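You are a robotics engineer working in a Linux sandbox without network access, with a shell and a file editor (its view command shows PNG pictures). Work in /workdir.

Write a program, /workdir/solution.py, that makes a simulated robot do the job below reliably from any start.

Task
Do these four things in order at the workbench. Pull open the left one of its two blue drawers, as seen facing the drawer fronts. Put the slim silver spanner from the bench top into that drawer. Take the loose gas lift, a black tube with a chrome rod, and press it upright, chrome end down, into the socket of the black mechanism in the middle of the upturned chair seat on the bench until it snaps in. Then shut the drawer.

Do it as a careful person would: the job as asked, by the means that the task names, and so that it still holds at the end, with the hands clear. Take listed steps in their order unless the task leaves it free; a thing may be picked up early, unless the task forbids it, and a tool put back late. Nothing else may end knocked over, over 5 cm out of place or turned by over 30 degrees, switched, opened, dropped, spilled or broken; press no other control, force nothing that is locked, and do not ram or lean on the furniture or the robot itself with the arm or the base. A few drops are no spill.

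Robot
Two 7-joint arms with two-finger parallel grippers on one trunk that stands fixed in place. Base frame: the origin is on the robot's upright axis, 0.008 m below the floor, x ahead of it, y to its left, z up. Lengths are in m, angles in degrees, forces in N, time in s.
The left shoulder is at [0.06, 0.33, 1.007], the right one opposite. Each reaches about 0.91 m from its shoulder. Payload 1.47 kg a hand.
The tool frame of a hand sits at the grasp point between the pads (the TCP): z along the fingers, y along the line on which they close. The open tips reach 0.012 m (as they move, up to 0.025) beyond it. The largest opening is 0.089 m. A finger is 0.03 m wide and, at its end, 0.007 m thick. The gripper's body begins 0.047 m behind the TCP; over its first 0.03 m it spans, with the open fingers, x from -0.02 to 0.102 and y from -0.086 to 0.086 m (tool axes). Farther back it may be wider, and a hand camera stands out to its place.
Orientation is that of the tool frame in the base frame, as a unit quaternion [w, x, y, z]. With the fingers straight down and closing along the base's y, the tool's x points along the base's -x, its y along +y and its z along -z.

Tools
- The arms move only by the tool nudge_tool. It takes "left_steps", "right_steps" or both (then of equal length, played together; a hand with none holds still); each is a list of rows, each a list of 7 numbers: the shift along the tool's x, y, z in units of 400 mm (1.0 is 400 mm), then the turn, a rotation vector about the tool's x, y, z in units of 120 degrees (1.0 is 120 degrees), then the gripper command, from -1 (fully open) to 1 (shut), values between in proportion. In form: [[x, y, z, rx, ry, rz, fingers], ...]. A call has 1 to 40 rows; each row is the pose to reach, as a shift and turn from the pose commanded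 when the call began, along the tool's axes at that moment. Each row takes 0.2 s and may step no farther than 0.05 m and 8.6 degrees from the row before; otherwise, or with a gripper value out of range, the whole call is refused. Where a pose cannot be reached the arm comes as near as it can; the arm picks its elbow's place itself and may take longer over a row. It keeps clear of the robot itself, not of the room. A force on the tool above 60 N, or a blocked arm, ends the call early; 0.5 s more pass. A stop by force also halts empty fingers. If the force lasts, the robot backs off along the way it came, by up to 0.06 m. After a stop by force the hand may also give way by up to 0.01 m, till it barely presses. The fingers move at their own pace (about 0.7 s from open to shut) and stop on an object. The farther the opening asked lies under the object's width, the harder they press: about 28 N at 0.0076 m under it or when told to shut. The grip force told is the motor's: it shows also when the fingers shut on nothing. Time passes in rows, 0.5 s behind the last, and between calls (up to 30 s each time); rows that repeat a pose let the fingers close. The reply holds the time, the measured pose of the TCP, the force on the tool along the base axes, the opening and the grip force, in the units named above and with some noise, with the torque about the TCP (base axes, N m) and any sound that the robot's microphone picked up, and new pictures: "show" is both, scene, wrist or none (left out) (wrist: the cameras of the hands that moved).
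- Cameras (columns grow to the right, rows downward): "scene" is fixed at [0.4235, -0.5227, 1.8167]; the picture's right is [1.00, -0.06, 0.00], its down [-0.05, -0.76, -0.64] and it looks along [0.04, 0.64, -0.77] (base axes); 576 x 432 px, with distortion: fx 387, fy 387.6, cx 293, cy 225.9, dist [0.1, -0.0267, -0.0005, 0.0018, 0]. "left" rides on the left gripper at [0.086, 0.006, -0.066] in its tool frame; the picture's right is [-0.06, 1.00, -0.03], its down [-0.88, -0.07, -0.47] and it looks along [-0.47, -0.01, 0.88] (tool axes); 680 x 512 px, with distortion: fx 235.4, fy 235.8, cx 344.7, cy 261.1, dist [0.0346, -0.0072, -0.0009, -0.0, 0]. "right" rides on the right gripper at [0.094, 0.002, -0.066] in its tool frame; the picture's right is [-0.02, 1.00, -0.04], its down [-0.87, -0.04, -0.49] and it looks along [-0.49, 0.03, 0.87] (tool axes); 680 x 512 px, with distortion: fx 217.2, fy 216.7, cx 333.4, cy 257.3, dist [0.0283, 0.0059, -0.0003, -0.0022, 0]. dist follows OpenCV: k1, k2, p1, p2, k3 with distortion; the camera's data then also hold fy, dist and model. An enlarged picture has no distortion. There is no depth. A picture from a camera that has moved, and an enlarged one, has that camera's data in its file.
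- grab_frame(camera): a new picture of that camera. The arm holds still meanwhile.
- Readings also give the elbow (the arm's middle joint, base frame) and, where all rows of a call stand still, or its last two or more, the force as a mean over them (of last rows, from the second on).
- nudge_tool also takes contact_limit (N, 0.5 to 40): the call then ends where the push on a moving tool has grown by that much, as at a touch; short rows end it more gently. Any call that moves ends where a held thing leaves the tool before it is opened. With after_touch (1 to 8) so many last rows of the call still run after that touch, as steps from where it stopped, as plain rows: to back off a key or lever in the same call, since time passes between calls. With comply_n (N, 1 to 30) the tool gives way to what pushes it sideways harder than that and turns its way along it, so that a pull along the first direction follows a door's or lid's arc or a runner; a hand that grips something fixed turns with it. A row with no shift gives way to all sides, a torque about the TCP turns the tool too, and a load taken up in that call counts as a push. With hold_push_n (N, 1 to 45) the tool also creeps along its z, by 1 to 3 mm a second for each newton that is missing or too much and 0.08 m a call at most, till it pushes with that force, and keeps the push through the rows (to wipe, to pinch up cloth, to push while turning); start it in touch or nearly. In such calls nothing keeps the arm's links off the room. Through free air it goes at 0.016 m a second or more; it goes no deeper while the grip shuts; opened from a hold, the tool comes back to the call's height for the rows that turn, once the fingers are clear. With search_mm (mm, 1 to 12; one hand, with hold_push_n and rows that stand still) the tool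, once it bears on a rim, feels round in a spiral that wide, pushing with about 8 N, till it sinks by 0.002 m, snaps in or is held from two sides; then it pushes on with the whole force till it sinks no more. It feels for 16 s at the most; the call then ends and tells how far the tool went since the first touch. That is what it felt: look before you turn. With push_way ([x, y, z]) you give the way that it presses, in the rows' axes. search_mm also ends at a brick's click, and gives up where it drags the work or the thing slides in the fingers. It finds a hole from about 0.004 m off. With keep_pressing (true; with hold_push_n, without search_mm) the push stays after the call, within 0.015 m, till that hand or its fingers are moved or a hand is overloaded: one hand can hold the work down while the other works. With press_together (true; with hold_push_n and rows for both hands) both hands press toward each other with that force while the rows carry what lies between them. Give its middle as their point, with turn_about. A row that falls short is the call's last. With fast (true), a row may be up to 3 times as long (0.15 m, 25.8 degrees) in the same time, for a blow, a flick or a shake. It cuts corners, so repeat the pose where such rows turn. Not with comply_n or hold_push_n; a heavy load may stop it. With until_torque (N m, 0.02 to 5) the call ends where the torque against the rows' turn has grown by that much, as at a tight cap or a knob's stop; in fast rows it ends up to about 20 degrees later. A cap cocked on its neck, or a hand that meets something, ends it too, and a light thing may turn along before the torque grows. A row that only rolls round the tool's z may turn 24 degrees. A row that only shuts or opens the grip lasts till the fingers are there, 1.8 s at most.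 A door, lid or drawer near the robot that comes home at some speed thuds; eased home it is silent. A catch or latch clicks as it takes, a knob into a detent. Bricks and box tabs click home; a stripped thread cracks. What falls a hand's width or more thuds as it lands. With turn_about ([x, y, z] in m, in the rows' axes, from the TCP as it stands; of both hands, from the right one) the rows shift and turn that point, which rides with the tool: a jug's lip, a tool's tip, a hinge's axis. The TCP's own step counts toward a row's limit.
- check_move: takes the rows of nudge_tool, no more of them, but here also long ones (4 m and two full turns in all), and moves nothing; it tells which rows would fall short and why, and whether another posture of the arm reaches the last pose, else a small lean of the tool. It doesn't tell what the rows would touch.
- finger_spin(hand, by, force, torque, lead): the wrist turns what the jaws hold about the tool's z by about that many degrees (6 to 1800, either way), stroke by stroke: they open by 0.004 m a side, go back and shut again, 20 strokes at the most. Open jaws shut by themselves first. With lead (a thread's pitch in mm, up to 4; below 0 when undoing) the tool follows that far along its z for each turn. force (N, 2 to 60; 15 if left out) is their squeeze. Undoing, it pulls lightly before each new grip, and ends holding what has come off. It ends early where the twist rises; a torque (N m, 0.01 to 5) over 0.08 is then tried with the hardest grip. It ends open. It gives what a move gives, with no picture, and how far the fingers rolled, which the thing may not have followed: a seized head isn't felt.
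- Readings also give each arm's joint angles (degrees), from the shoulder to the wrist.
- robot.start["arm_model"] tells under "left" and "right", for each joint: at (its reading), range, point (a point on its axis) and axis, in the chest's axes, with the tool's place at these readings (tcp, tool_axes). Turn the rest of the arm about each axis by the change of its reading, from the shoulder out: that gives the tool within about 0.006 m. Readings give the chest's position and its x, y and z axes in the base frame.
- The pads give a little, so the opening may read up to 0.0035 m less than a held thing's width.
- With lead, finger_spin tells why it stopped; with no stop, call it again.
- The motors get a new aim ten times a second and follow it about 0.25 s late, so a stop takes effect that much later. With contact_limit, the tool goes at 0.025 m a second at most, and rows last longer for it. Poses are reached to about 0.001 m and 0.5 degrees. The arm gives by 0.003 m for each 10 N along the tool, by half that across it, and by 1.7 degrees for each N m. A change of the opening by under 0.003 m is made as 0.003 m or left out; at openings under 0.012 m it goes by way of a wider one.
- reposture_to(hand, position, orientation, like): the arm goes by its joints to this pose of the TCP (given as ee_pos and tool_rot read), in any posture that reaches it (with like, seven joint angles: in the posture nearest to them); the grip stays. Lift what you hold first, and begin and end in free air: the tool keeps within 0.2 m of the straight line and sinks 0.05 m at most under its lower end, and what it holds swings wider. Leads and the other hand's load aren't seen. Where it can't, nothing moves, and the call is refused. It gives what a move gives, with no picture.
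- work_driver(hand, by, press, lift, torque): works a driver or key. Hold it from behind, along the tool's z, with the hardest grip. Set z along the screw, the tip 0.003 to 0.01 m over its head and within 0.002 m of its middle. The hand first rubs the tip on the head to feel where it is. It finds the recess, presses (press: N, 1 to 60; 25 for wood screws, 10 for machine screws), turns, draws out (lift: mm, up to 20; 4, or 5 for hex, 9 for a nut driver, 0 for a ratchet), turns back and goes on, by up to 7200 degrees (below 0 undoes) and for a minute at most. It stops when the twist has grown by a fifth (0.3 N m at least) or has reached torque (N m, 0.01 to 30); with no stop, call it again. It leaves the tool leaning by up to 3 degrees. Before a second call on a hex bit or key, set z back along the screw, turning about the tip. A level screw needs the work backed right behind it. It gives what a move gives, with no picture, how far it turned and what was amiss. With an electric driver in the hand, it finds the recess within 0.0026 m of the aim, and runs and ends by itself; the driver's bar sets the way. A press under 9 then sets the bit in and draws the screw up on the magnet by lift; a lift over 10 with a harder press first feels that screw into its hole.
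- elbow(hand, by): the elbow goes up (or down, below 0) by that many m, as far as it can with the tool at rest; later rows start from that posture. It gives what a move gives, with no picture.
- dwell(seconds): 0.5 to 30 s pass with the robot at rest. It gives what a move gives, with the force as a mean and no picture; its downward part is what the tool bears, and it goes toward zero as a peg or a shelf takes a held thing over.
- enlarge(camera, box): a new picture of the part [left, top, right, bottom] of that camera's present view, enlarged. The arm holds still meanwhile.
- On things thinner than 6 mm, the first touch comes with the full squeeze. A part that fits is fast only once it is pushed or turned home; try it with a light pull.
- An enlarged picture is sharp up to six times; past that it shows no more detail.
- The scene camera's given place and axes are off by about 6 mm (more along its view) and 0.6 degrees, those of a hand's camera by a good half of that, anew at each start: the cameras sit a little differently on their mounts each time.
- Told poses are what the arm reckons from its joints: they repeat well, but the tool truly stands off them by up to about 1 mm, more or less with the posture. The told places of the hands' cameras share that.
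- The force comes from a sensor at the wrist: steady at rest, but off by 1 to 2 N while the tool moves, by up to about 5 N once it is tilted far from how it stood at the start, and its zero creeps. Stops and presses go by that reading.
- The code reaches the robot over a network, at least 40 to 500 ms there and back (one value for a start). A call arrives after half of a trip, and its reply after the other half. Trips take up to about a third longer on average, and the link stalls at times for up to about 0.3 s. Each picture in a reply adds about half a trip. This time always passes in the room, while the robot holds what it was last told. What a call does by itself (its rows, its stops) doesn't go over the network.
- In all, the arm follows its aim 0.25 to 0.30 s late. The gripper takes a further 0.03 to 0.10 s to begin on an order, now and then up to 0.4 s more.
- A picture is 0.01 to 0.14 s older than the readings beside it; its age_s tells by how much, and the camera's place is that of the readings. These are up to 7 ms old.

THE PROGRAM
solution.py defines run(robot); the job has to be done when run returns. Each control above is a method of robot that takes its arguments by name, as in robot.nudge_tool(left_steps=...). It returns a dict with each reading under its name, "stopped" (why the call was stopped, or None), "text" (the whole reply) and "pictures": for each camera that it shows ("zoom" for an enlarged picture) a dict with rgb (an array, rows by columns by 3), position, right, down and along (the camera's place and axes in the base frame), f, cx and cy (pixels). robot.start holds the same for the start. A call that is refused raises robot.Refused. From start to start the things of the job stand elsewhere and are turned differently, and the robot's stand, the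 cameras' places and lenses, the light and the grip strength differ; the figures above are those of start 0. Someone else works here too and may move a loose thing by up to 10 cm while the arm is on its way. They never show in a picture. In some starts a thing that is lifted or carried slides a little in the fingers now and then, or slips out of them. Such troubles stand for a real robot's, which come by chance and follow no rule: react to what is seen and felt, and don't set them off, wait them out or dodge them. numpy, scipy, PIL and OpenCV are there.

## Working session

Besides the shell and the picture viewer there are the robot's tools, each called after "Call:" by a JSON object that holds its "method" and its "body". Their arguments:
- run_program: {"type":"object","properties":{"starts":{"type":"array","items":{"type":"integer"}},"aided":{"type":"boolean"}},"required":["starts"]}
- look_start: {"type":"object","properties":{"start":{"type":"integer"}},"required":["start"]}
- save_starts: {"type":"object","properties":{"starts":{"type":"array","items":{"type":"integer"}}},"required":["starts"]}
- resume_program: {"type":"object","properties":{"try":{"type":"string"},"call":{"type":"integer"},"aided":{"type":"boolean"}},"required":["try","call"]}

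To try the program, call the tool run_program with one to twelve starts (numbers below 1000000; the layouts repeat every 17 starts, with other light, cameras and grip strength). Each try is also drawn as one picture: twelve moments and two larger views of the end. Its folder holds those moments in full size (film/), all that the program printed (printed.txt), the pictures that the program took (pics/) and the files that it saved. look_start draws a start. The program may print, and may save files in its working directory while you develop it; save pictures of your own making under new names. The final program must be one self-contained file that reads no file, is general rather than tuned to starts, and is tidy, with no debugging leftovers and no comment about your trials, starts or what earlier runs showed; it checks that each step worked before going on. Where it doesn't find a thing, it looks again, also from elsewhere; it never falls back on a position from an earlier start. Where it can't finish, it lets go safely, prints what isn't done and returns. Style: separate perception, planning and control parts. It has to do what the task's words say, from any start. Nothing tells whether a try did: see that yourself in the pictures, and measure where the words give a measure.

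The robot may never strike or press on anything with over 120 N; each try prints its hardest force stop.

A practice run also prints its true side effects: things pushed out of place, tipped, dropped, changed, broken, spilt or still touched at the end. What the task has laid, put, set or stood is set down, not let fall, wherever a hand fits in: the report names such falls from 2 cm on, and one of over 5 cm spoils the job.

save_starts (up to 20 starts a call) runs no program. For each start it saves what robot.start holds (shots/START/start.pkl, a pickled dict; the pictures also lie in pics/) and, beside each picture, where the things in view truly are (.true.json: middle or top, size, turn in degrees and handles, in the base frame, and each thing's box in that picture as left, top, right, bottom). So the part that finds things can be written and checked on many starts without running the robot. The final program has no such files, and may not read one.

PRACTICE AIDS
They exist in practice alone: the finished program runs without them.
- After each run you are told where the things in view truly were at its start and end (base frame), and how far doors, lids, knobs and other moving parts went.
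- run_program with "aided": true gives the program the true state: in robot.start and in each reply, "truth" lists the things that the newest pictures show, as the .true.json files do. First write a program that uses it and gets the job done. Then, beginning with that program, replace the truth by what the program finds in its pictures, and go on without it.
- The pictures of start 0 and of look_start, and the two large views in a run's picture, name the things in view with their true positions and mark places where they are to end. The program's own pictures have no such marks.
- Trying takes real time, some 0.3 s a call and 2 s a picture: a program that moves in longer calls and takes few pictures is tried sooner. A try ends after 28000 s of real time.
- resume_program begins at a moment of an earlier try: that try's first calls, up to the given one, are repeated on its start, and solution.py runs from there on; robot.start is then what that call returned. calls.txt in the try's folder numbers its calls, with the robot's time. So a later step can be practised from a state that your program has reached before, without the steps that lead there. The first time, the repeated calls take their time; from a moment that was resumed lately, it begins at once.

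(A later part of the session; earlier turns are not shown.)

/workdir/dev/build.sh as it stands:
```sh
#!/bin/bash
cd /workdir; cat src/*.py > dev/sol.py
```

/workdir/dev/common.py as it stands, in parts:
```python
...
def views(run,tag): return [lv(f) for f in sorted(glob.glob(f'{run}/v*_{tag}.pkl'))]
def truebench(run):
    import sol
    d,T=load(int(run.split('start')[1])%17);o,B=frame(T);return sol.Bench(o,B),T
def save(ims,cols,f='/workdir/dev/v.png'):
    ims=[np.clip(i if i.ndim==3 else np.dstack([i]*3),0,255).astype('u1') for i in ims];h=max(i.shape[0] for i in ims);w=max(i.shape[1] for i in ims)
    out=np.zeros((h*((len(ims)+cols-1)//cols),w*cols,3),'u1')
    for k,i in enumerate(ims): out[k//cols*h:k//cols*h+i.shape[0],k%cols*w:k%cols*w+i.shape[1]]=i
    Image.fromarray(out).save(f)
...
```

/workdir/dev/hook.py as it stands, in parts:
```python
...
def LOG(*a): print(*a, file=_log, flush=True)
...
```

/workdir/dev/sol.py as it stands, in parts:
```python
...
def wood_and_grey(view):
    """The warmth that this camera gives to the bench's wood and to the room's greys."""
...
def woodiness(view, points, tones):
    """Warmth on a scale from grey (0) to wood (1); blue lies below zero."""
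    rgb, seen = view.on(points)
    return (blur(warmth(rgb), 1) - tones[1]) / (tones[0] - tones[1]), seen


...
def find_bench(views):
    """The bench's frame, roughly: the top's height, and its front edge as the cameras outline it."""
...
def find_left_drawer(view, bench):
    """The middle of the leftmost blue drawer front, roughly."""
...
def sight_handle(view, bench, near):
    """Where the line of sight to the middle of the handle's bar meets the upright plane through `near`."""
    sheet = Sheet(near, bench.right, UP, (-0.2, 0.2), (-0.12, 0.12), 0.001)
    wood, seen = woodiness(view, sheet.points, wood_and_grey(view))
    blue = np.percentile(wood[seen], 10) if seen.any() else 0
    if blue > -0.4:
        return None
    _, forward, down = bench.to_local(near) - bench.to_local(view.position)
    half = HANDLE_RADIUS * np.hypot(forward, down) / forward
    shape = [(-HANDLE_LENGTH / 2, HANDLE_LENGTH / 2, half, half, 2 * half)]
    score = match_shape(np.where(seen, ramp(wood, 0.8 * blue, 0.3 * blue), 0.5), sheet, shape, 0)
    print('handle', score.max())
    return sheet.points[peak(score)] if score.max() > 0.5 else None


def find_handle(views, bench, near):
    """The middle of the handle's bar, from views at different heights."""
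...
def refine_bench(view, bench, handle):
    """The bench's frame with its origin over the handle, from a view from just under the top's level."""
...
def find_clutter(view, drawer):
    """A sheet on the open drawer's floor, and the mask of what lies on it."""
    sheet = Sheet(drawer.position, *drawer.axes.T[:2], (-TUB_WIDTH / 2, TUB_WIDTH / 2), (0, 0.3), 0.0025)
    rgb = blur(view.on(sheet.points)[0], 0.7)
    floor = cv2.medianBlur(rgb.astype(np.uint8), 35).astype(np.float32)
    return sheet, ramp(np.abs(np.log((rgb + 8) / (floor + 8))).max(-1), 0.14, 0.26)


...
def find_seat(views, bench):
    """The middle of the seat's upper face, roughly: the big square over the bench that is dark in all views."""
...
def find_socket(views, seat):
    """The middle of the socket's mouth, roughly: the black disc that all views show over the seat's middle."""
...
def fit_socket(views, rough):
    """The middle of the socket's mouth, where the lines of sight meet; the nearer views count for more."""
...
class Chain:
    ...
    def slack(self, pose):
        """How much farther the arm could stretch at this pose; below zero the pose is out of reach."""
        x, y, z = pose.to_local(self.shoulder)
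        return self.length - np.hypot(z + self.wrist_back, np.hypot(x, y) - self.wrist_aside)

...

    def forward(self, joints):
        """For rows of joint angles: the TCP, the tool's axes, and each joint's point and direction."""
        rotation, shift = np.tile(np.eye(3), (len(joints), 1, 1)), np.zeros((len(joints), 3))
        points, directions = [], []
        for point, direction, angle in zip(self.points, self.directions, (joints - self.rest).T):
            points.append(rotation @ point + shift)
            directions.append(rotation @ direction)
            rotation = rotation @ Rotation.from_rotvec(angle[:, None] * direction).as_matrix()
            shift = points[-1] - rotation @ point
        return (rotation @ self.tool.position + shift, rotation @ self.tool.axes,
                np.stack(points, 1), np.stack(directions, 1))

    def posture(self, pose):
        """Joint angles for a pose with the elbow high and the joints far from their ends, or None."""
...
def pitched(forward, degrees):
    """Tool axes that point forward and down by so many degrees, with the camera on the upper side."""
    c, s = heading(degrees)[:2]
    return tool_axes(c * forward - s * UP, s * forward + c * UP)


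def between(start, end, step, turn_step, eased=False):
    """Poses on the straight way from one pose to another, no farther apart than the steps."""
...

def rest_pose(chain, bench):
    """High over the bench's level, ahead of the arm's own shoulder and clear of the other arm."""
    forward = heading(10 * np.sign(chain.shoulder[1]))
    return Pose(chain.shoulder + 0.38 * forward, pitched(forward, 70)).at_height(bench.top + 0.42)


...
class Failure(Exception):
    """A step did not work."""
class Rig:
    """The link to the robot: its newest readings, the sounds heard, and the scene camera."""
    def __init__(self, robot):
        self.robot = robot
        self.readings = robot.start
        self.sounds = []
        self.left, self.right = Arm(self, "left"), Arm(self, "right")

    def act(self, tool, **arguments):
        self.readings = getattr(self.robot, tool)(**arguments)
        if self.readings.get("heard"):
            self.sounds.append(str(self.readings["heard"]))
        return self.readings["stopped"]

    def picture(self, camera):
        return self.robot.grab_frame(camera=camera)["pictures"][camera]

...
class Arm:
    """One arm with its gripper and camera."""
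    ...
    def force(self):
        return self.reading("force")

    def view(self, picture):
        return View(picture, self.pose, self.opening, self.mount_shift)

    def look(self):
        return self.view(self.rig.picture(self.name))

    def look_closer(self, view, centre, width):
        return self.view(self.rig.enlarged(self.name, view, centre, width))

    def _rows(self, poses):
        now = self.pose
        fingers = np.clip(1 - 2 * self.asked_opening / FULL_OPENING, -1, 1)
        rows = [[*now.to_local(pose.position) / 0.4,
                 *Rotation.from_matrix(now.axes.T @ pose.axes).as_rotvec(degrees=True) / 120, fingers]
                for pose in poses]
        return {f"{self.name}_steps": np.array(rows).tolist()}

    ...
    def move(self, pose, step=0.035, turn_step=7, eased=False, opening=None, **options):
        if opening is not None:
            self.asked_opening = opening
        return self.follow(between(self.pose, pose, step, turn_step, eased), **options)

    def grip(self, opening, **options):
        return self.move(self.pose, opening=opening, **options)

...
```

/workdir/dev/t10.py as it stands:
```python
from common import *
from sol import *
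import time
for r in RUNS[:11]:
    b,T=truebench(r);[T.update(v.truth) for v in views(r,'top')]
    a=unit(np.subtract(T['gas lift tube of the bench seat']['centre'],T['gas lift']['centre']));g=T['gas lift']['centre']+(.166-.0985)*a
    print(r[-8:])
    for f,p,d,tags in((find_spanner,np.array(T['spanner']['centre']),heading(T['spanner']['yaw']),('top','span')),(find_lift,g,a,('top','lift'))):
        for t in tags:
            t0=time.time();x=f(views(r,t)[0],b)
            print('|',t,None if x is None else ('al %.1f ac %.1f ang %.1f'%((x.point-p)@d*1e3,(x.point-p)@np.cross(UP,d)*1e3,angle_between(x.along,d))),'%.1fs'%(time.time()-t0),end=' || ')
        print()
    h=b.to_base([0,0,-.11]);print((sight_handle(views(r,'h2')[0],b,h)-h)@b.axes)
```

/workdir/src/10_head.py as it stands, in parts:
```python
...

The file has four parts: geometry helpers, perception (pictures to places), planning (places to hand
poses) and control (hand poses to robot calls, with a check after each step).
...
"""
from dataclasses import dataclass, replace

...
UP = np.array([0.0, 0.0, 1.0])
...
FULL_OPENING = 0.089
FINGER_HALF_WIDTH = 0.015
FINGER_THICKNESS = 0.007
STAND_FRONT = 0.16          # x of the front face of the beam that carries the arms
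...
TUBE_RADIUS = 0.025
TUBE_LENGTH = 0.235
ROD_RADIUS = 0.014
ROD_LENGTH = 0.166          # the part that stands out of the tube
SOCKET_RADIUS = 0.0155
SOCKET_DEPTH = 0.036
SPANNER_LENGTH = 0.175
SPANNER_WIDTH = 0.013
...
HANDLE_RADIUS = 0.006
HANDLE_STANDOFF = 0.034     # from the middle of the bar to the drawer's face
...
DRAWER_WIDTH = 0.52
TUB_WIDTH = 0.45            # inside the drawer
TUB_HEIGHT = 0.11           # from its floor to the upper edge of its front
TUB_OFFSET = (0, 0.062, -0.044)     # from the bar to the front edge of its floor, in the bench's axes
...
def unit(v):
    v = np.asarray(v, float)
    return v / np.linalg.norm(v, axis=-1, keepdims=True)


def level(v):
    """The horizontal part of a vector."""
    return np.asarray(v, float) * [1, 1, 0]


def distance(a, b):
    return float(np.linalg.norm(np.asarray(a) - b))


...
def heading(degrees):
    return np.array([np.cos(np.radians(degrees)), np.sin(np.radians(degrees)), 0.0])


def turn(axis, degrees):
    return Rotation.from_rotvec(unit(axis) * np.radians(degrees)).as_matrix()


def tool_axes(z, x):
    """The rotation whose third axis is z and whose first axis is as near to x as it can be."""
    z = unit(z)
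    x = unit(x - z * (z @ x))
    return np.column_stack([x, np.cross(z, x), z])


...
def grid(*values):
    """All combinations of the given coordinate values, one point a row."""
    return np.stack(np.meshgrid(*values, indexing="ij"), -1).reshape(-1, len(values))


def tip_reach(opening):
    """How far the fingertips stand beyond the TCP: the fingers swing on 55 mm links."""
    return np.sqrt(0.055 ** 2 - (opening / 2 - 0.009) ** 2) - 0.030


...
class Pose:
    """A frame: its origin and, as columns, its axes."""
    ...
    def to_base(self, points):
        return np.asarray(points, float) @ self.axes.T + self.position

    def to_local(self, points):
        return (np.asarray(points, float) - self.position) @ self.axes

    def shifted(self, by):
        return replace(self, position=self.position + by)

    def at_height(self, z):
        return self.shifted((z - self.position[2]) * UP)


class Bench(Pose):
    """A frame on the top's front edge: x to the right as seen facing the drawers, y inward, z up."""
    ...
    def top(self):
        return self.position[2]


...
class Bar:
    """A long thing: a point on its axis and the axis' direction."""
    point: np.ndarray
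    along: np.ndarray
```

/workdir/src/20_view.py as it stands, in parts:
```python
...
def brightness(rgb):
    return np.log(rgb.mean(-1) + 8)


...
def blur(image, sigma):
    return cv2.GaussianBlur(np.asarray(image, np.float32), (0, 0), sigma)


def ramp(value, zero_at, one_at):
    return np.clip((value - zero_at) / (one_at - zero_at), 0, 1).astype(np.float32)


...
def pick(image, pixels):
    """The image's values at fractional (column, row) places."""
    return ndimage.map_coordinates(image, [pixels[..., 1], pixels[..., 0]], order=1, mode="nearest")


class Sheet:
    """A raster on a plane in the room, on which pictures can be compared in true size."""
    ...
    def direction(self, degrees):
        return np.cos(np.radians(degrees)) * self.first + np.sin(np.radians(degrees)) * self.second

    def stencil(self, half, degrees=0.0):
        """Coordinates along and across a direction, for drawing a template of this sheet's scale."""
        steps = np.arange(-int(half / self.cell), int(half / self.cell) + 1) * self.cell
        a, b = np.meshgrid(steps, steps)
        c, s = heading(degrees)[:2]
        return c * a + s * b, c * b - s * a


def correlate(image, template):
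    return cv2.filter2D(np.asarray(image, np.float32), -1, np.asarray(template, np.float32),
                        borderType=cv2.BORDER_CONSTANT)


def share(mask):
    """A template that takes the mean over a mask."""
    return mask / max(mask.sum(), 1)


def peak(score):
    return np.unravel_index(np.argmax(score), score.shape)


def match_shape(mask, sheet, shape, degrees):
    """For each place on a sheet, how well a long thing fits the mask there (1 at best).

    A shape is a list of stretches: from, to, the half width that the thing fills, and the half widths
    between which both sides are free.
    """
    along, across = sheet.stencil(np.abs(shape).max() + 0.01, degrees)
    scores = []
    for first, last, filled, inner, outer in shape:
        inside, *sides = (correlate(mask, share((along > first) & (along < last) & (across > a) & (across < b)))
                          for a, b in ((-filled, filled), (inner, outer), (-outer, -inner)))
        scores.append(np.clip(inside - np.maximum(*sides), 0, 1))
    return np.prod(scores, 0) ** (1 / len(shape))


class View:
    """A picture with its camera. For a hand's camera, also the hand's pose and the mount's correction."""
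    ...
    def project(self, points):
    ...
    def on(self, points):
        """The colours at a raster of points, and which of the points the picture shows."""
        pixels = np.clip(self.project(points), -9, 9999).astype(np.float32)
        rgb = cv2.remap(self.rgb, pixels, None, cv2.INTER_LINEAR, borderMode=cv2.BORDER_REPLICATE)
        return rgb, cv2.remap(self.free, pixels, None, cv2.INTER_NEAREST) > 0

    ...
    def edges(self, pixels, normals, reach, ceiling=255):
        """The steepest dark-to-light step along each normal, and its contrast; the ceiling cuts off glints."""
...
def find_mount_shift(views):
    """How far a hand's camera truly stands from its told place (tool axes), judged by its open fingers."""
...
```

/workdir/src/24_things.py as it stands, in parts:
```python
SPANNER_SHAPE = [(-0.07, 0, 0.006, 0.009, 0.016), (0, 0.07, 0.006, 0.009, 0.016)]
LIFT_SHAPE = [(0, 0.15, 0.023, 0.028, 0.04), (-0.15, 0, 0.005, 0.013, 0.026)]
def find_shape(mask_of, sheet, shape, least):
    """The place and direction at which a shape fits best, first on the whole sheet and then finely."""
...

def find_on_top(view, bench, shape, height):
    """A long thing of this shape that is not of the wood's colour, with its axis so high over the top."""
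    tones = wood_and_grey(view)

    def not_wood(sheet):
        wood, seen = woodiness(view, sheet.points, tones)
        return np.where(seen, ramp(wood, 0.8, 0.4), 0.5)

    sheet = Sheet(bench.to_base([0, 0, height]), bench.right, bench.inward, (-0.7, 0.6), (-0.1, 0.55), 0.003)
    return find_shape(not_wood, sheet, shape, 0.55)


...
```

```bash
cd /workdir && python - <<'E'
s=open('src/24_things.py').read()
i=s.index('def find_on_top');s=s[:i]
s+='''def find_on_top(view, bench, shape, height, skip=None):
    """A long thing that is not of the wood's colour, with its axis so high over the top, off the bar to skip."""
    tones = wood_and_grey(view)

    def not_wood(sheet):
        wood, seen = woodiness(view, sheet.points, tones)
        if skip is not None:
            along, across, _ = np.moveaxis(skip.frame.to_local(sheet.points), -1, 0)
            seen &= (np.abs(along) > ROD_LENGTH) | (np.abs(across) > TUBE_RADIUS)
        return np.where(seen, ramp(wood, 0.8, 0.4), 0.5)

    sheet = Sheet(bench.to_base([0, 0, height]), bench.right, bench.inward, (-0.6, 0.5), (-0.1, 0.5), 0.002)
    return find_shape(not_wood, sheet, shape, 0.6)


def find_lift(view, bench):
    """The lying gas lift: the point where the rod leaves the tube, and the direction into the tube."""
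    bar = find_on_top(view, bench, LIFT_SHAPE, TUBE_RADIUS)
    if bar is None:
        return None
    steps = np.arange(-0.05, 0.05, 0.001)
    flanks = bar.frame.to_base(grid(steps, TUBE_RADIUS * np.array([-0.8, -0.7, 0.7, 0.8]), [0]))
    light = brightness(view.on(flanks.reshape(len(steps), -1, 3))[0]).mean(1)
    end = bar.point + steps[np.argmin(ndimage.gaussian_filter1d(light, 2, order=1))] * bar.along
    sight, flank_height = view.position - end, 0.66 * TUBE_RADIUS
    return Bar(end + flank_height * abs(sight @ bar.along) / sight[2] * bar.along, bar.along)


def find_spanner(view, bench):
    """The middle of the spanner on the bench top. The lift's rod looks much like it and is left out."""
    return find_on_top(view, bench, SPANNER_SHAPE, 0.003, skip=find_lift(view, bench))


'''
open('src/24_things.py','w').write(s)
s=open('src/10_head.py').read()
s=s.replace('''    along: np.ndarray

''','''    along: np.ndarray

    @property
    def frame(self):
        """For a lying bar: x along it, z up."""
        return Pose(self.point, tool_axes(UP, self.along))

''')
open('src/10_head.py','w').write(s)
E
bash dev/build.sh; cd dev; sed -i '/sight_handle/d' t10.py; OMP_NUM_THREADS=1 python t10.py | sed 's/shape //g'
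```

```text
_start12
0.91 0.64 0.92 0.51 0.66 0.48 0.81 0.07 | top al -7.4 ac -0.2 ang 0.5 7.2s || 0.33 0.29 0.92 0.22 0.97 0.12 | span al -6.3 ac -0.0 ang 0.3 6.3s || 
0.91 0.64 0.92 0.51 | top al 6.7 ac -0.4 ang 0.3 3.9s || 0.92 0.55 0.93 0.53 | lift al 8.7 ac -1.4 ang 0.3 3.8s || 
_start14
0.88 0.62 0.88 0.61 0.77 0.48 0.83 0.09 | top al -2.2 ac -1.8 ang 0.3 6.9s || 0.48 0.35 0.83 0.28 0.92 0.02 | span al -2.1 ac -0.9 ang 0.4 5.9s || 
0.88 0.62 0.88 0.61 | top al 7.3 ac 1.0 ang 0.7 3.5s || 0.89 0.61 0.9 0.57 | lift al 7.8 ac -2.0 ang 0.7 3.6s || 
_start18
0.89 0.62 0.9 0.62 0.8 0.54 0.87 0.04 | top al -5.9 ac 0.7 ang 0.1 6.8s || 0.46 0.37 0.9 0.15 0.92 0.03 | span al -5.1 ac 0.2 ang 0.9 5.8s || 
0.89 0.62 0.9 0.62 | top al 5.8 ac -0.8 ang 0.0 3.7s || 0.88 0.69 0.89 0.6 | lift al 5.9 ac -0.8 ang 0.0 3.8s || 
9_start2
0.93 0.68 0.94 0.57 0.87 0.47 0.91 0.01 | top al -5.1 ac -1.1 ang 0.0 7.5s || 0.31 0.24 0.87 0.38 0.9 0.01 | span al -3.1 ac -1.1 ang 1.0 6.5s || 
0.93 0.68 0.94 0.57 | top al 6.8 ac 0.6 ang 0.0 3.9s || 0.94 0.56 0.94 0.54 | lift al 7.3 ac -1.4 ang 0.0 3.9s || 
_start21
0.98 0.66 0.98 0.58 0.89 0.38 0.95 0.07 | top al -4.7 ac 2.4 ang 0.0 7.5s || 0.31 0.24 0.93 0.24 0.98 0.05 | span al -7.3 ac 0.4 ang 0.7 6.4s || 
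0.98 0.66 0.98 0.58 | top al 4.7 ac -0.2 ang 0.2 4.0s || 0.93 0.58 0.94 0.55 | lift al 6.3 ac -1.2 ang 0.2 3.9s || 
_start22
0.98 0.66 0.98 0.62 0.63 0.36 0.75 0.01 | top al -3.2 ac -3.7 ang 0.0 7.5s || 0.28 0.27 0.82 0.32 0.94 0.07 | span al -1.1 ac -1.9 ang 0.7 6.6s || 
0.98 0.66 0.98 0.62 | top al 9.2 ac -0.9 ang 0.1 3.9s || 0.89 0.53 0.89 0.48 | lift al 8.1 ac -1.9 ang 0.1 3.8s || 
_start26
0.94 0.72 0.95 0.58 0.82 0.46 0.95 0.19 | top al -4.5 ac -3.3 ang 0.2 7.3s || 0.38 0.29 0.88 0.17 0.98 0.05 | span al -3.7 ac -1.8 ang 0.4 6.2s || 
0.94 0.72 0.95 0.58 | top al 9.3 ac 1.6 ang 0.3 4.1s || 0.87 0.48 0.88 0.48 | lift al 9.9 ac -0.4 ang 0.3 4.3s || 
_start27
0.9 0.65 0.91 0.6 0.8 0.49 0.9 0.06 | top al -4.5 ac -2.8 ang 0.3 8.3s || 0.36 0.25 0.87 0.16 0.92 0.03 | span al -4.1 ac -1.3 ang 0.7 7.0s || 
0.9 0.65 0.91 0.6 | top al 8.3 ac 1.2 ang 0.1 4.2s || 0.78 0.48 0.79 0.46 | lift al 8.1 ac -0.8 ang 0.1 4.1s || 
_start28
0.9 0.72 0.9 0.54 0.73 0.41 0.75 0.09 | top al -4.9 ac 0.2 ang 1.4 7.8s || 0.42 0.25 0.95 0.18 0.98 0.03 | span al -7.9 ac -0.1 ang 1.4 6.4s || 
0.9 0.72 0.9 0.54 | top al 6.0 ac 0.6 ang 0.8 3.8s || 0.94 0.61 0.95 0.55 | lift al 7.3 ac -1.0 ang 0.3 3.8s || 
_start32
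0.94 0.7 0.94 0.55 0.81 0.72 0.22 0.08 | top None 7.3s || 0.33 0.29 0.86 0.2 0.93 0.03 | span al -3.2 ac -0.8 ang 0.1 6.3s || 
0.94 0.7 0.94 0.55 | top al 9.1 ac 0.7 ang 0.0 3.8s || 0.95 0.57 0.96 0.57 | lift al 9.7 ac -0.3 ang 0.0 3.7s || 
9_start4
0.96 0.67 0.96 0.53 0.86 0.42 0.91 0.14 | top al -7.3 ac -0.3 ang 0.0 7.0s || 0.61 0.48 0.61 0.43 0.94 0.37 0.97 0.17 | span al -7.0 ac -0.2 ang 0.5 6.9s || 
0.96 0.67 0.96 0.53 | top al 6.5 ac -2.2 ang 0.2 3.6s || 0.98 0.67 0.98 0.62 | lift al 7.3 ac -2.1 ang 0.3 3.5s || 
```

```bash
cd /workdir/dev; cat > t11.py <<'E'
from common import *
from sol import *
import sol
r='/workdir/runs/009_start32';b,T=truebench(r);v=views(r,'top')[0];print(v.truth['gas lift'],v.truth['gas lift tube of the bench seat'],v.truth['spanner'])
ims=[];f=sol.find_shape
def g(m,sh,shape,l):
    def mm(s):
        x=m(s);ims.append(x[::-1]*255);return x
    return f(mm,sh,shape,l)
sol.find_shape=g
x=find_spanner(v,b)
r='/workdir/runs/009_start22';b,T=truebench(r);v=views(r,'top')[0];x=find_spanner(v,b)
save(ims[2:4]+ims[6:8],2)
E
python t11.py
```

```text
{'name': 'gas lift', 'centre': [0.578, 0.435, 0.772], 'size': [0.028, 0.028, 0.197], 'yaw': 48.0, 'tilt': 90, 'foot_top_z': [0.758, 0.786]} {'name': 'gas lift tube of the bench seat', 'centre': [0.715, 0.311, 0.772], 'moves': 'slides', 'axis': [0.74, -0.67, 0.0], 'now': -0.0, 'shut_open': [-0.1, 0.0]} {'name': 'spanner', 'centre': [0.67, 0.21, 0.751], 'size': [0.17, 0.029, 0.009], 'yaw': 44.0, 'tilt': 1, 'foot_top_z': [0.745, 0.756], 'handles': [[0.671, 0.21, 0.751]]}
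shape 0.94 0.7 shape 0.94 0.55 shape 0.81 0.72 shape 0.22 0.08 shape 0.98 0.66 shape 0.98 0.62 shape 0.63 0.36 shape 0.75 0.01 
```

View /workdir/dev/v.png

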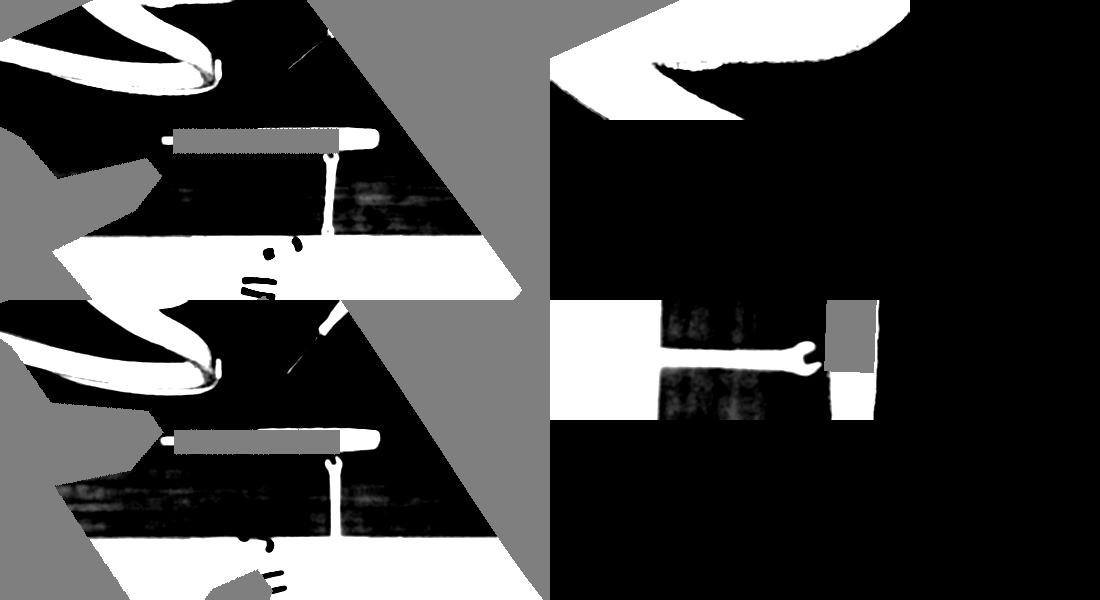

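```bash
cd /workdir && python - <<'E'
import re
s=open('src/20_view.py').read()
s=s.replace('''        inside, *sides = (correlate(mask, share((along > first) & (along < last) & (across > a) & (across < b)))
''','''        stretch = (along > first) & (along < last)
        inside, *sides = (correlate(mask - 0.5, share(stretch & (across > a) & (across < b)))
''')
open('src/20_view.py','w').write(s)
s=open('src/22_bench.py').read();s=s.replace("    print('handle', score.max())\n","");open('src/22_bench.py','w').write(s)
s=open('src/10_head.py').read()
s=s.replace('TUBE_LENGTH = 0.235','TUBE_LENGTH = 0.22').replace('ROD_LENGTH = 0.166','ROD_LENGTH = 0.174').replace('SOCKET_DEPTH = 0.036','SOCKET_DEPTH = 0.037')
open('src/10_head.py','w').write(s)
E
cat > src/24_things.py <<'E'
SPANNER_SHAPE = [(-0.07, 0, 0.006, 0.011, 0.018), (0, 0.07, 0.006, 0.011, 0.018)]
LIFT_SHAPE = [(0, 0.13, 0.023, 0.028, 0.04), (-0.15, 0, 0.005, 0.013, 0.026)]


def find_shape(mask_of, sheet, shape, least):
    """The place and direction at which a shape fits best, first on the whole sheet and then finely."""
    for angles in (np.arange(0, 360, 4.0), np.arange(-4, 4.1, 0.25)):
        mask = mask_of(sheet)
        scores = np.array([match_shape(mask, sheet, shape, angle) for angle in angles])
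        k, row, column = peak(scores)
        bar = Bar(sheet.points[row, column], sheet.direction(angles[k]))
        sheet = Sheet(bar.point, bar.along, np.cross(UP, bar.along), (-0.18, 0.18), (-0.06, 0.06), 0.001)
    return bar if scores.max() > least else None


def find_on_top(view, bench, shape, height, least, lift=None):
    """A long thing that is not of the wood's colour, with its axis so high over the top, off the lift."""
    tones = wood_and_grey(view)

    def not_wood(sheet):
        wood, seen = woodiness(view, sheet.points, tones)
        if lift is not None:
            along, across, _ = np.abs(lift.frame.to_local(sheet.points)).transpose(2, 0, 1)
            seen &= (along > ROD_LENGTH) | (across > TUBE_RADIUS)
        return np.where(seen, ramp(wood, 0.75, 0.35), 0.5)

    sheet = Sheet(bench.to_base([0, 0, height]), bench.right, bench.inward, (-0.7, 0.5), (-0.1, 0.5), 0.0025)
    return find_shape(not_wood, sheet, shape, least)


def find_lift(view, bench):
    """The lying gas lift: the point where the rod leaves the tube, and the direction into the tube."""
    bar = find_on_top(view, bench, LIFT_SHAPE, TUBE_RADIUS, 0.68)
    if bar is None:
        return None
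    steps = np.arange(-0.05, 0.05, 0.001)
    flanks = bar.frame.to_base(grid(steps, TUBE_RADIUS * np.array([-0.8, -0.7, 0.7, 0.8]), [0]))
    light = brightness(view.on(flanks.reshape(len(steps), -1, 3))[0]).mean(1)
    end = bar.point + steps[np.argmin(ndimage.gaussian_filter1d(light, 2, order=1))] * bar.along
    sight, flank_height = view.position - end, 0.66 * TUBE_RADIUS
    return Bar(end + flank_height * abs(sight @ bar.along) / sight[2] * bar.along, bar.along)


def find_spanner(view, bench):
    """The middle of the spanner on the bench top. The lift's rod looks much like it and is left out."""
    return find_on_top(view, bench, SPANNER_SHAPE, 0.003, 0.62, find_lift(view, bench))


def tube_outline(view, tube):
    """Points on both edges of the tube as a camera sees it, and the surface's normals there."""
    sight = view.position - tube.point
    sight = sight - tube.along * (sight @ tube.along)
    sine = min(TUBE_RADIUS / np.linalg.norm(sight), 1)
    sides = sine * unit(sight) + np.sqrt(1 - sine ** 2) * np.outer([-1, 1], np.cross(tube.along, unit(sight)))
    axis = tube.point + np.outer(np.linspace(0.1, 0.7, 60) * TUBE_LENGTH, tube.along)
    outward = np.repeat(sides, len(axis), 0)
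    return np.tile(axis, (2, 1)) + TUBE_RADIUS * outward, outward


def tube_contrast(view, light, tube):
    """How clearly the picture shows a dark tube just there (1 at best)."""
    points, outward = tube_outline(view, tube)
    pixels, normals = view.normals(points, tube.along, outward)
    step = pick(light, pixels + 3 * normals) - pick(light, pixels - 3 * normals)
    seen = view.on(points[None])[1][0]
    return np.tanh(step / 0.3)[seen].sum() / max(seen.sum(), 30)


def find_held_lift(view, expected):
    """The lift in the hand, turned and shifted from where it is expected until it fits the tube's edges."""
    hand = view.hand
    across = np.array([hand.axes[:, 1], unit(np.cross(expected.along, hand.axes[:, 1]))])

    def moved(aside, deeper, lean_aside, lean_deeper):
        return Bar(expected.point + [aside, deeper] @ across,
                   unit(expected.along + [lean_aside, lean_deeper] @ across))

    def misfit(values):
        pixels = view.project(tube_outline(view, moved(*values))[0])
        return ((pixels - edge) * normals).sum(1)[clear]

    light = blur(brightness(view.rgb), 1)
    guesses = grid([0], np.arange(-0.016, 0.0161, 0.001), [0], np.arange(-0.4, 0.41, 0.02))
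    values = max(guesses, key=lambda guess: tube_contrast(view, light, moved(*guess)))
    for reach in (7, 3):
        points, outward = tube_outline(view, moved(*values))
        pixels, normals = view.normals(points, moved(*values).along, outward)
        edge, contrast = view.edges(pixels, normals, reach)
        clear = (contrast > 0.2) & view.on(points[None])[1][0]
        if clear.reshape(2, -1).sum(1).min() < 12:
            return None
        fit = least_squares(misfit, values, loss="cauchy", f_scale=0.5, x_scale=[1e-3, 1e-3, 1e-2, 1e-2])
        values = fit.x
    return moved(*values) if np.median(np.abs(fit.fun)) < 0.6 else None


E
python - <<'E'
s=open('/workdir/src/30_plan.py').read()
s=s.replace('''    def forward(self, joints):''','''    def within_reach(self, pose):
        """The pose, drawn toward the shoulder as far as the arm needs it."""
        for _ in range(4):
            pose = pose.shifted(-max(0.015 - self.slack(pose), 0) * self.outward(pose.position))
        return pose

    def forward(self, joints):''')
s=s[:s.index('def rest_pose')]
s+='''def hand_hull():
    """Points round the gripper, its camera and the wrist (tool axes), with the fingers a third open."""
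    boxes = [((-0.015, 0.015), 0.03, (-0.015, 0.025)), ((-0.02, 0.02), 0.057, (-0.06, -0.015)),
             ((-0.04, 0.04), 0.05, (-0.08, -0.045)), ((-0.065, 0.05), 0.05, (-0.2, -0.08)),
             ((0.04, 0.115), 0.04, (-0.1, -0.05))]
    return np.vstack([grid(x, [-y, y], np.linspace(*z, 8)) for x, y, z in boxes])


def rest_pose(chain, degrees=None):
    """High ahead of the arm's own shoulder and clear of the other arm, looking down along a heading."""
    forward = heading(10 * np.sign(chain.shoulder[1]))
    facing = forward if degrees is None else heading(degrees)
    return Pose(chain.shoulder + 0.38 * forward + 0.16 * UP, pitched(facing, 70))


def handle_pose(bench, point, pitch=45):
    """The hand faces the drawer from above, with the fingers closing across its bar."""
    return Pose(point, tool_axes(pitched(bench.inward, pitch)[:, 2], -bench.right))


def handle_looks(bench, handle, aside):
    """A high and a low pose to see the handle from; the low one has the camera just under the top's level."""
    return [handle_pose(bench, handle + bench.axes @ [aside, -away, up], pitch)
            for away, up, pitch in ((0.15, 0.17, 35), (0.14, 0.04, 30))]


def drawer_look(bench, drawer):
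    return Pose(drawer.to_base([0, 0.03, 0.32]), pitched(bench.inward, 75))


def pull_length(bench, handle):
    """How far the drawer may come out before the corner of its front nears the robot's stand."""
    corners = [handle + bench.axes @ [side * DRAWER_WIDTH / 2, HANDLE_STANDOFF, 0] for side in (-1, 1)]
    room = min(corner[0] for corner in corners) - STAND_FRONT - 0.02
    return min(0.26, room / max(bench.inward[0], 0.1))


def top_looks(chain, bench):
    """Poses that show the front part of the bench top, the stretch over the drawer first."""
    for along, inward in ((0, 0.15), (-0.25, 0.12), (0.2, 0.2), (-0.1, 0.02), (-0.5, 0.2)):
        spot = bench.to_base([along, inward, 0])
        outward = chain.outward(spot)
        yield chain.within_reach(Pose(spot - 0.13 * outward + 0.3 * UP, pitched(outward, 65)))


def seat_looks(chain, bench, swing):
    """Two poses high over the bench, well apart, that look across it."""
    return [Pose(chain.shoulder + 0.5 * turn(UP, degrees) @ bench.inward,
                 pitched(turn(UP, 0.3 * degrees - 15) @ bench.inward, 35)).at_height(bench.top + 0.55)
            for degrees in (swing - 45, swing)]


def socket_looks(chain, socket):
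    """A flat and a steep view of the socket from near by."""
    outward = chain.outward(socket)
    return [chain.within_reach(Pose(socket - back * outward + up * UP, pitched(outward, pitch)))
            for back, up, pitch in ((0.17, 0.1, 15), (0.05, 0.13, 10))]


def spanner_grasp(chain, spanner, lean):
    """Fingers across the shank with their tips at its underside, the wrist leaning toward the shoulder."""
    along = spanner.along * np.copysign(1, spanner.along @ chain.outward(spanner.point))
    axes = pitched(along, 90 - lean)
    tips = spanner.point + (FINGER_HALF_WIDTH * axes[2, 0] - 0.003) * UP
    return Pose(tips - tip_reach(SPANNER_WIDTH) * axes[:, 2], axes)


def lift_grasps(lift):
    """Grasps on the tube near its balance point with the camera on the tube's side, the straightest first."""
    for lean, roll in ((0, 0), (10, 0), (10, 12), (10, -12), (20, 0), (20, 15), (20, -15), (-8, 15), (-8, -15)):
        axes = turn(lift.along, roll) @ pitched(lift.along, 90 - lean)
        tips = grid([-FINGER_HALF_WIDTH, FINGER_HALF_WIDTH], np.array([-1, 1]) * (TUBE_RADIUS + FINGER_THICKNESS),
                    [tip_reach(2 * TUBE_RADIUS)])
        back = (-(tips @ axes[2]).min() + 0.004 - TUBE_RADIUS) / -axes[2, 2]
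        yield Pose(lift.point + TUBE_GRIP * lift.along - back * axes[:, 2], axes)


def carried(hand, source, target):
    """Where the hand has to be to bring what it holds from one frame to another."""
    return Pose(target.to_base(source.to_local(hand.position)), target.axes @ source.axes.T @ hand.axes)


def spanner_places(hand, spanner, bench, drawer, sheet, clutter):
    """Hand poses that lay the held spanner on the drawer's floor, clear of its walls, the freest first."""
    edge, top = drawer.to_local(bench.position)[1:]
    ends = grid([-SPANNER_LENGTH / 2, SPANNER_LENGTH / 2], [-0.015, 0.015], [0])
    body = np.vstack([spanner.frame.to_local(hand.to_base(hand_hull())), ends])
    places = []
    for degrees in (*range(-30, 31, 10), *range(150, 211, 10)):
        along, across = np.abs(sheet.stencil(SPANNER_LENGTH / 2 + 0.02, degrees))
        footprint = (along < SPANNER_LENGTH / 2 + 0.01) & (across < 0.018)
        fingers = (along < 0.022) & (across < 0.028)
        x, y, z = (body @ turn(UP, degrees).T).T
        low, under_top = z < TUB_HEIGHT + 0.01, z < top + 0.01
        room = np.min([sheet.a + x[low].min() + TUB_WIDTH / 2, TUB_WIDTH / 2 - sheet.a - x[low].max(),
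                       sheet.b + y[low].min(), edge - sheet.b - y[under_top].max()], 0)
        cost = (correlate(clutter, share(footprint) + share(fingers))
                + 0.03 * ramp(room, 0.035, 0.01) + 2e-4 * abs((degrees + 90) % 180 - 90) + 9 * (room < 0.01))
        if cost.min() < 2:
            target = Bar(sheet.points[peak(-cost)] + 0.003 * UP, sheet.direction(degrees))
            places.append((cost.min(), carried(hand, spanner.frame, target.frame)))
    return [pose for _, pose in sorted(places, key=lambda place: place[0])]


def upright_pose(held, tip, outward):
    """The hand's pose that stands the held lift (tool frame) upright on this point, reaching outward."""
    source = Pose(held.point - ROD_LENGTH * held.along, tool_axes(held.along, UP))
    return carried(Pose(np.zeros(3), np.eye(3)), source, Pose(tip, tool_axes(UP, outward)))


'''
open('/workdir/src/30_plan.py','w').write(s)
s=open('/workdir/src/10_head.py').read()
s=s.replace('ROD_RADIUS = 0.014\n','TUBE_GRIP = 0.025           # from the rod\'s end of the tube to where the fingers take it\n')
s=s.replace('''        return Pose(self.point, tool_axes(UP, self.along))
''','''        return Pose(self.point, tool_axes(UP, self.along))

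    def seen_from(self, pose):
        return Bar(pose.to_local(self.point), self.along @ pose.axes)

    def riding_on(self, pose):
        return Bar(pose.to_base(self.point), pose.axes @ self.along)
''')
open('/workdir/src/10_head.py','w').write(s)
s=open('/workdir/src/40_arm.py').read()
s=s[:s.index('    def grip(self')]
s+='''    def go(self, *poses, **options):
        """Moves that have to arrive."""
        for pose in poses:
            stopped = self.move(pose, **options)
            if stopped or distance(self.pose.position, pose.position) > 0.015:
                raise Failure(f"the {self.name} hand did not get where it should: {stopped or 'out of reach'}")

    def touch(self, shift, force):
        """Creeps along until it meets something with this force, and tells whether it did."""
        return bool(self.move(self.pose.shifted(shift), step=0.002, contact_limit=force))

    def grip(self, opening, **options):
        return self.move(self.pose, opening=opening, **options)

    def holds(self, width):
        return self.asked_opening == 0 and abs(self.opening - width) < 0.005

    def can_reach(self, *poses):
        return "every row is in reach" in self.rig.robot.check_move(**self._rows(poses))["text"]

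    def travel(self, pose):
        """Goes through free air to a pose, and into a relaxed posture if there is a way to it."""
        joints = self.chain.posture(pose)
        if joints is None:
            raise Failure(f"a pose is out of the {self.name} arm's reach")
        goal = dict(hand=self.name, position=pose.position.tolist(),
                    orientation=np.roll(Rotation.from_matrix(pose.axes).as_quat(), 1).tolist())
        for wish in (dict(like=np.degrees(joints).tolist()), {}):
            with suppress(self.rig.robot.Refused):
                if stopped := self.rig.act("reposture_to", **goal, **wish):
                    raise Failure(f"the {self.name} arm was stopped on its way: {stopped}")
                return
        self.go(pose)

    def rest(self):
        """Rises clear of the work and goes to the rest pose with open fingers."""
        home = rest_pose(self.chain)
        if self.pose.position[2] < home.position[2] - 0.25:
            self.move(self.chain.within_reach(self.pose.at_height(home.position[2] - 0.22)), step=0.025)
        if self.asked_opening < FULL_OPENING - 0.002:
            self.grip(FULL_OPENING)
        if distance(self.pose.position, home.position) > 0.02:
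            self.travel(home)


'''
open('/workdir/src/40_arm.py','w').write(s)
s=open('/workdir/src/10_head.py').read()
s=s.replace('from dataclasses','from contextlib import contextmanager, suppress\nfrom dataclasses')
open('/workdir/src/10_head.py','w').write(s)
E
cat > src/50_job.py <<'E'
def survey(rig):
    """Finds the bench and, roughly, the left drawer's handle; the hands look round until they see both."""
    pictures = rig.readings["pictures"]
    for degrees in (None, 30, 70, -30):
        if degrees is not None:
            for arm in rig.arms:
                arm.travel(rest_pose(arm.chain, degrees))
            pictures = {camera: rig.picture(camera) for camera in ("scene", "left", "right")}
        for arm in rig.arms:
            arm.calibrate(pictures[arm.name])
        views = [arm.view(pictures[arm.name]) for arm in rig.arms] + [View(pictures["scene"])]
        bench = find_bench(views)
        for view in views if bench else ():
            front = find_left_drawer(view, bench)
            if front is not None:
                return bench, front - HANDLE_STANDOFF / 2 * (bench.inward + UP)
    raise Failure("the bench with the blue drawers was not found")


class Drawer:
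    """Works the drawer with one arm."""

    GRIP_OPENING = 0.034

    def __init__(self, arm, bench, rough_handle):
        self.arm = arm
        for aside in (0.03, 0.09, -0.04):
            high, low = handle_looks(bench, rough_handle, aside)
            arm.rest()
            arm.travel(high.shifted(0.1 * UP))
            views = [arm.look_from(high), arm.look_from(low)]
            handle = find_handle(views, bench, rough_handle)
            if handle is not None and distance(handle, rough_handle) < 0.15:
                self.bench = refine_bench(views[1], bench, handle)
                self.shut_handle = self.handle = handle
                return
        raise Failure("the left drawer's handle was not found")

    @property
    def floor(self):
        """A frame in the middle of the front edge of the drawer's floor."""
        return Pose(self.handle + self.bench.axes @ TUB_OFFSET, self.bench.axes)

    @property
    def gap(self):
        return (self.shut_handle - self.handle) @ self.bench.inward

    def _look_at_handle(self):
        """Sees how far the drawer stands out now."""
        for aside in (0.03, 0.09, -0.04):
            view = self.arm.look_from(handle_looks(self.bench, self.handle, aside)[0])
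            point = sight_handle(view, self.bench, self.handle)
            if point is not None:
                sight = self.bench.axes.T @ (point - view.position)
                self.handle = self.handle + (self.handle - point)[2] * sight[1] / sight[2] * self.bench.inward
                return
        raise Failure("the drawer's handle was not seen")

    def _come_to_handle(self):
        self.arm.rest()
        self.arm.travel(handle_looks(self.bench, self.shut_handle, 0.03)[0].shifted(0.1 * UP))
        self._look_at_handle()

    @contextmanager
    def _holding_handle(self):
        arm, grasp = self.arm, handle_pose(self.bench, self.handle)
        approach = grasp.axes[:, 2]
        arm.go(grasp.shifted(-0.06 * approach), opening=self.GRIP_OPENING, step=0.02)
        try:
            arm.move(grasp.shifted(-0.006 * approach), step=0.004, contact_limit=6)
            arm.grip(0, comply_n=3)
            if not arm.holds(2 * HANDLE_RADIUS):
                raise Failure("the fingers missed the drawer's handle")
            taken_at = arm.pose.position
            yield
            if not arm.holds(2 * HANDLE_RADIUS):
                raise Failure("the drawer's handle slipped out of the fingers")
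            self.handle = self.handle + level(arm.pose.position - taken_at)
        finally:
            arm.grip(self.GRIP_OPENING)
            arm.move(arm.pose.shifted(-0.06 * approach), step=0.02)

    def open(self):
        arm, inward = self.arm, self.bench.inward
        if distance(arm.pose.position, self.handle) > 0.2:
            self._come_to_handle()
        with self._holding_handle():
            length = pull_length(self.bench, self.shut_handle) - self.gap
            while length > 0 and not arm.can_reach(*between(arm.pose, arm.pose.shifted(-length * inward), 0.03, 9)):
                length -= 0.01
            arm.move(arm.pose.shifted(-length * inward), step=0.012, eased=True, comply_n=5)
        if self.gap < 0.17:
            raise Failure("the drawer did not come out far enough")
        self.bench = Bench.facing(self.bench.position, unit(self.shut_handle - self.handle))
        arm.rest()

    def shut(self):
        arm, inward = self.arm, self.bench.inward
        self._come_to_handle()
        with self._holding_handle():
            if self.gap > 0.02:
                arm.move(arm.pose.shifted((self.gap - 0.015) * inward), step=0.012, eased=True, comply_n=5)
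            for _ in range(4):
                if arm.touch(0.04 * inward, 12):
                    break
        self._look_at_handle()
        if self.gap > 0.006:
            raise Failure("the drawer did not go home")
        arm.rest()


def look_for(arm, bench, finder):
    """Looks over the bench top from one place after another until the finder sees its thing."""
    for pose in top_looks(arm.chain, bench):
        arm.travel(pose)
        if thing := finder(arm.look(), bench):
            return thing
    return None


def close_in(arm, bench, thing, finder, plan, height):
    """Brings the open hand over a thing and follows it until it lies still under the fingers."""
    arm.travel(arm.chain.within_reach(plan(thing).at_height(bench.top + 0.28)))
    for _ in range(5):
        before = thing
        thing = finder(arm.look_from(arm.chain.within_reach(plan(before).shifted(height * UP))), bench)
        if thing is None:
            break
        if distance(thing.point, before.point) < 0.015 and abs(thing.along @ before.along) > 0.995:
            return thing, plan(thing)
    raise Failure("it is no longer where it was seen")


class Carry:
    """The way that a hand has come with its load, so that it can bring the load back and set it down."""

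    def __init__(self, arm, width, release):
        self.arm, self.width, self.release = arm, width, release
        self.way = [arm.pose]

    def __enter__(self):
        return self

    def __exit__(self, error, *_):
        if error and self.arm.asked_opening == 0 and self.arm.opening > 0.005:
            for pose in reversed(self.way[1:]):
                self.arm.move(pose, step=0.02, turn_step=5, eased=True)
            self.arm.touch(self.way[0].position - 0.01 * UP - self.arm.pose.position, 5)
            self.let_go()

    def check(self):
        if not self.arm.holds(self.width):
            raise Failure("it is not in the fingers")

    def to(self, *poses, step=0.03):
        for pose in poses:
            self.arm.go(pose, step=step, turn_step=6, eased=True)
            self.way.append(pose)
            self.check()

    def let_go(self):
        self.arm.grip(self.release)


def take_spanner(rig, bench, spanner):
    """Grips the spanner with the arm that needs the least lean. Returns the arm, the spanner and the bench."""
    def options(thing, arms):
        for lean in range(0, 51, 5):
            for arm in arms:
                if arm.chain.slack(spanner_grasp(arm.chain, thing, lean)) > 0.012:
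                    return arm, spanner_grasp(arm.chain, thing, lean)
        raise Failure("the spanner is out of reach")

    arm = options(spanner, (rig.left, rig.right))[0]
    if arm is rig.right:
        rig.left.rest()
    spanner, grasp = close_in(arm, bench, spanner, find_spanner, lambda thing: options(thing, [arm])[1], 0.07)
    arm.go(grasp.shifted(0.055 * UP), opening=0.036)
    arm.go(grasp.shifted(0.012 * UP), step=0.005, contact_limit=5)
    if not arm.touch(-0.03 * UP, 4):
        raise Failure("the fingers did not meet the bench top")
    bench = bench.shifted((arm.pose.position - grasp.position)[2] * UP)
    arm.go(arm.pose.shifted(0.001 * UP))
    arm.look()
    arm.grip(0)
    return arm, Bar(level(spanner.point) + (bench.top + 0.003) * UP, spanner.along), bench


def stow_spanner(rig, drawer):
    rig.left.travel(drawer_look(drawer.bench, drawer.floor))
    floor = find_clutter(rig.left.look(), drawer.floor)
    spanner = look_for(rig.left, drawer.bench, find_spanner)
    if spanner is None:
        raise Failure("the spanner was not found")
    arm, spanner, drawer.bench = take_spanner(rig, drawer.bench, spanner)
    with Carry(arm, SPANNER_WIDTH, 0.028) as carry:
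        carry.check()
        grasp = arm.pose
        forward = -spanner.along * np.copysign(1, spanner.along @ drawer.bench.inward)
        carry.to(grasp.shifted(0.02 * forward + 0.003 * UP), step=0.01)
        carry.to(arm.pose.shifted(0.02 * UP), step=0.01)
        height = arm.pose.position[2]
        for place in spanner_places(grasp, spanner, drawer.bench, drawer.floor, *floor):
            way = [Pose(place.position, grasp.axes).at_height(height), place.at_height(height)]
            if arm.can_reach(*way, place):
                break
        else:
            raise Failure("there is no place for the spanner in the drawer")
        carry.to(*way)
        arm.look()
        arm.move(place.shifted(0.03 * UP), step=0.005, contact_limit=6)
        touched = arm.touch(-0.05 * UP, 4)
        carry.check()
        if not touched or arm.pose.position[2] > place.position[2] + 0.03:
            raise Failure("the spanner did not get down to the drawer's floor")
        arm.move(arm.pose.shifted(0.001 * UP))
        carry.let_go()
    arm.rest()
    rig.left.travel(drawer_look(drawer.bench, drawer.floor))
    rig.left.look()


def locate_socket(arm, bench):
    for swing in (0, -20, 15):
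        views = []
        for pose in seat_looks(arm.chain, bench, swing):
            arm.travel(pose)
            wide = arm.look()
            seat = find_seat([wide], bench)
            if seat is None:
                break
            views.append(arm.look_closer(wide, seat + 0.05 * UP, 0.3))
        rough = None if seat is None else find_socket(views, seat)
        if rough is None:
            continue
        poses = socket_looks(arm.chain, rough)
        views += [arm.look_closer(arm.look_from(pose), rough, 0.1) for pose in poses]
        arm.go(poses[0].shifted(0.15 * (UP - arm.chain.outward(rough))))
        socket = fit_socket(views, rough)
        if socket is not None:
            return socket
    raise Failure("the socket was not found")


def take_lift(arm, bench):
    """Grips the lying lift and returns it in the tool's frame."""
    def plan(thing):
        for grasp in lift_grasps(thing):
            if arm.chain.slack(grasp) > 0.012:
                return grasp
        raise Failure("the gas lift is out of reach")

    lift = look_for(arm, bench, find_lift)
    if lift is None:
        raise Failure("the gas lift was not found")
    lift, grasp = close_in(arm, bench, lift, find_lift, plan, 0.09)
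    arm.go(grasp.shifted(0.05 * UP))
    arm.go(grasp, step=0.005, contact_limit=5)
    arm.look()
    arm.grip(0)
    arm.look()
    held = lift.seen_from(arm.pose)
    return Bar(held.point * [1, 0, 1], unit(held.along * [1, 0, 1]))


def fit_lift(rig, bench, socket):
    arm = rig.left
    outward = arm.chain.outward(socket)
    held = take_lift(arm, bench)
    with Carry(arm, 2 * TUBE_RADIUS, FULL_OPENING) as carry:
        carry.check()
        carry.to(arm.pose.shifted(0.04 * UP), step=0.01)
        arm.look()
        front = bench.to_local(arm.pose.position)
        staging = socket - 0.42 * outward
        carry.to(Pose(level(staging + arm.pose.position) / 2, arm.pose.axes).at_height(bench.top + 0.2))
        carry.to(upright_pose(held, staging - 0.1 * UP, outward))
        for tip in (staging + 0.05 * UP, socket + 0.04 * UP, socket + 0.015 * UP, socket + 0.008 * UP):
            seen = find_held_lift(arm.look(), held.riding_on(arm.pose))
            LOG('held', held, seen and seen.seen_from(arm.pose))
            held = seen.seen_from(arm.pose) if seen else held
            carry.to(upright_pose(held, tip, outward))
        arm.touch(-0.06 * UP, 8)
        LOG('depth', arm.pose.position - upright_pose(held, socket, outward).position)
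        arm.look()
        for _ in range(16):
            if any("snap" in sound for sound in rig.sounds) or arm.force[2] > 42:
                break
            arm.move(arm.pose.shifted(-0.001 * UP))
        arm.look()
        if not any("snap" in sound for sound in rig.sounds):
            raise Failure("the gas lift did not snap in")
        carry.let_go()
    arm.go(arm.pose.shifted(-0.15 * outward), step=0.02)
    arm.look()
    arm.go(arm.pose.shifted(0.05 * UP - 0.15 * outward))
    arm.rest()


def run(robot):
    rig = Rig(robot)
    bench, handle = survey(rig)
    for arm in rig.arms:
        arm.rest()
    drawer = Drawer(rig.right, bench, handle)
    LOG('EST handle', drawer.handle.tolist(), drawer.bench.top)
    drawer.open()
    LOG('EST inward', drawer.bench.inward.tolist(), drawer.gap)
    stow_spanner(rig, drawer)
    LOG('EST top', drawer.bench.top)
    socket = locate_socket(rig.left, drawer.bench)
    LOG('EST socket', socket.tolist())
    fit_lift(rig, drawer.bench, socket)
    drawer.shut()
    LOG('EST gap', drawer.gap)
E
python - <<'E'
s=open('/workdir/src/40_arm.py').read()
s=s.replace('''        self.left, self.right = Arm(self, "left"), Arm(self, "right")''','''        self.right, self.left = self.arms = Arm(self, "right"), Arm(self, "left")''')
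s=s.replace('''    def look(self):
        return self.view(self.rig.picture(self.name))
''','''    def calibrate(self, picture):
        """Corrects the camera's told place by where a picture shows the open fingers."""
        shift = find_mount_shift([View(picture, self.pose)])
        if shift is not None:
            self.mount_shift = shift

    def look(self):
        return self.view(self.rig.picture(self.name))

    def look_from(self, pose):
        self.go(pose, eased=True)
        return self.look()
''')
open('/workdir/src/40_arm.py','w').write(s)
E
cat > dev/mk.sh <<'E'
#!/bin/bash
cd /workdir; bash dev/build.sh; cat dev/sol.py dev/hook.py $1 > solution.py; python -m pyflakes dev/sol.py 2>/dev/null; python -m py_compile solution.py
E
bash dev/mk.sh
```

```text
(no output)
```

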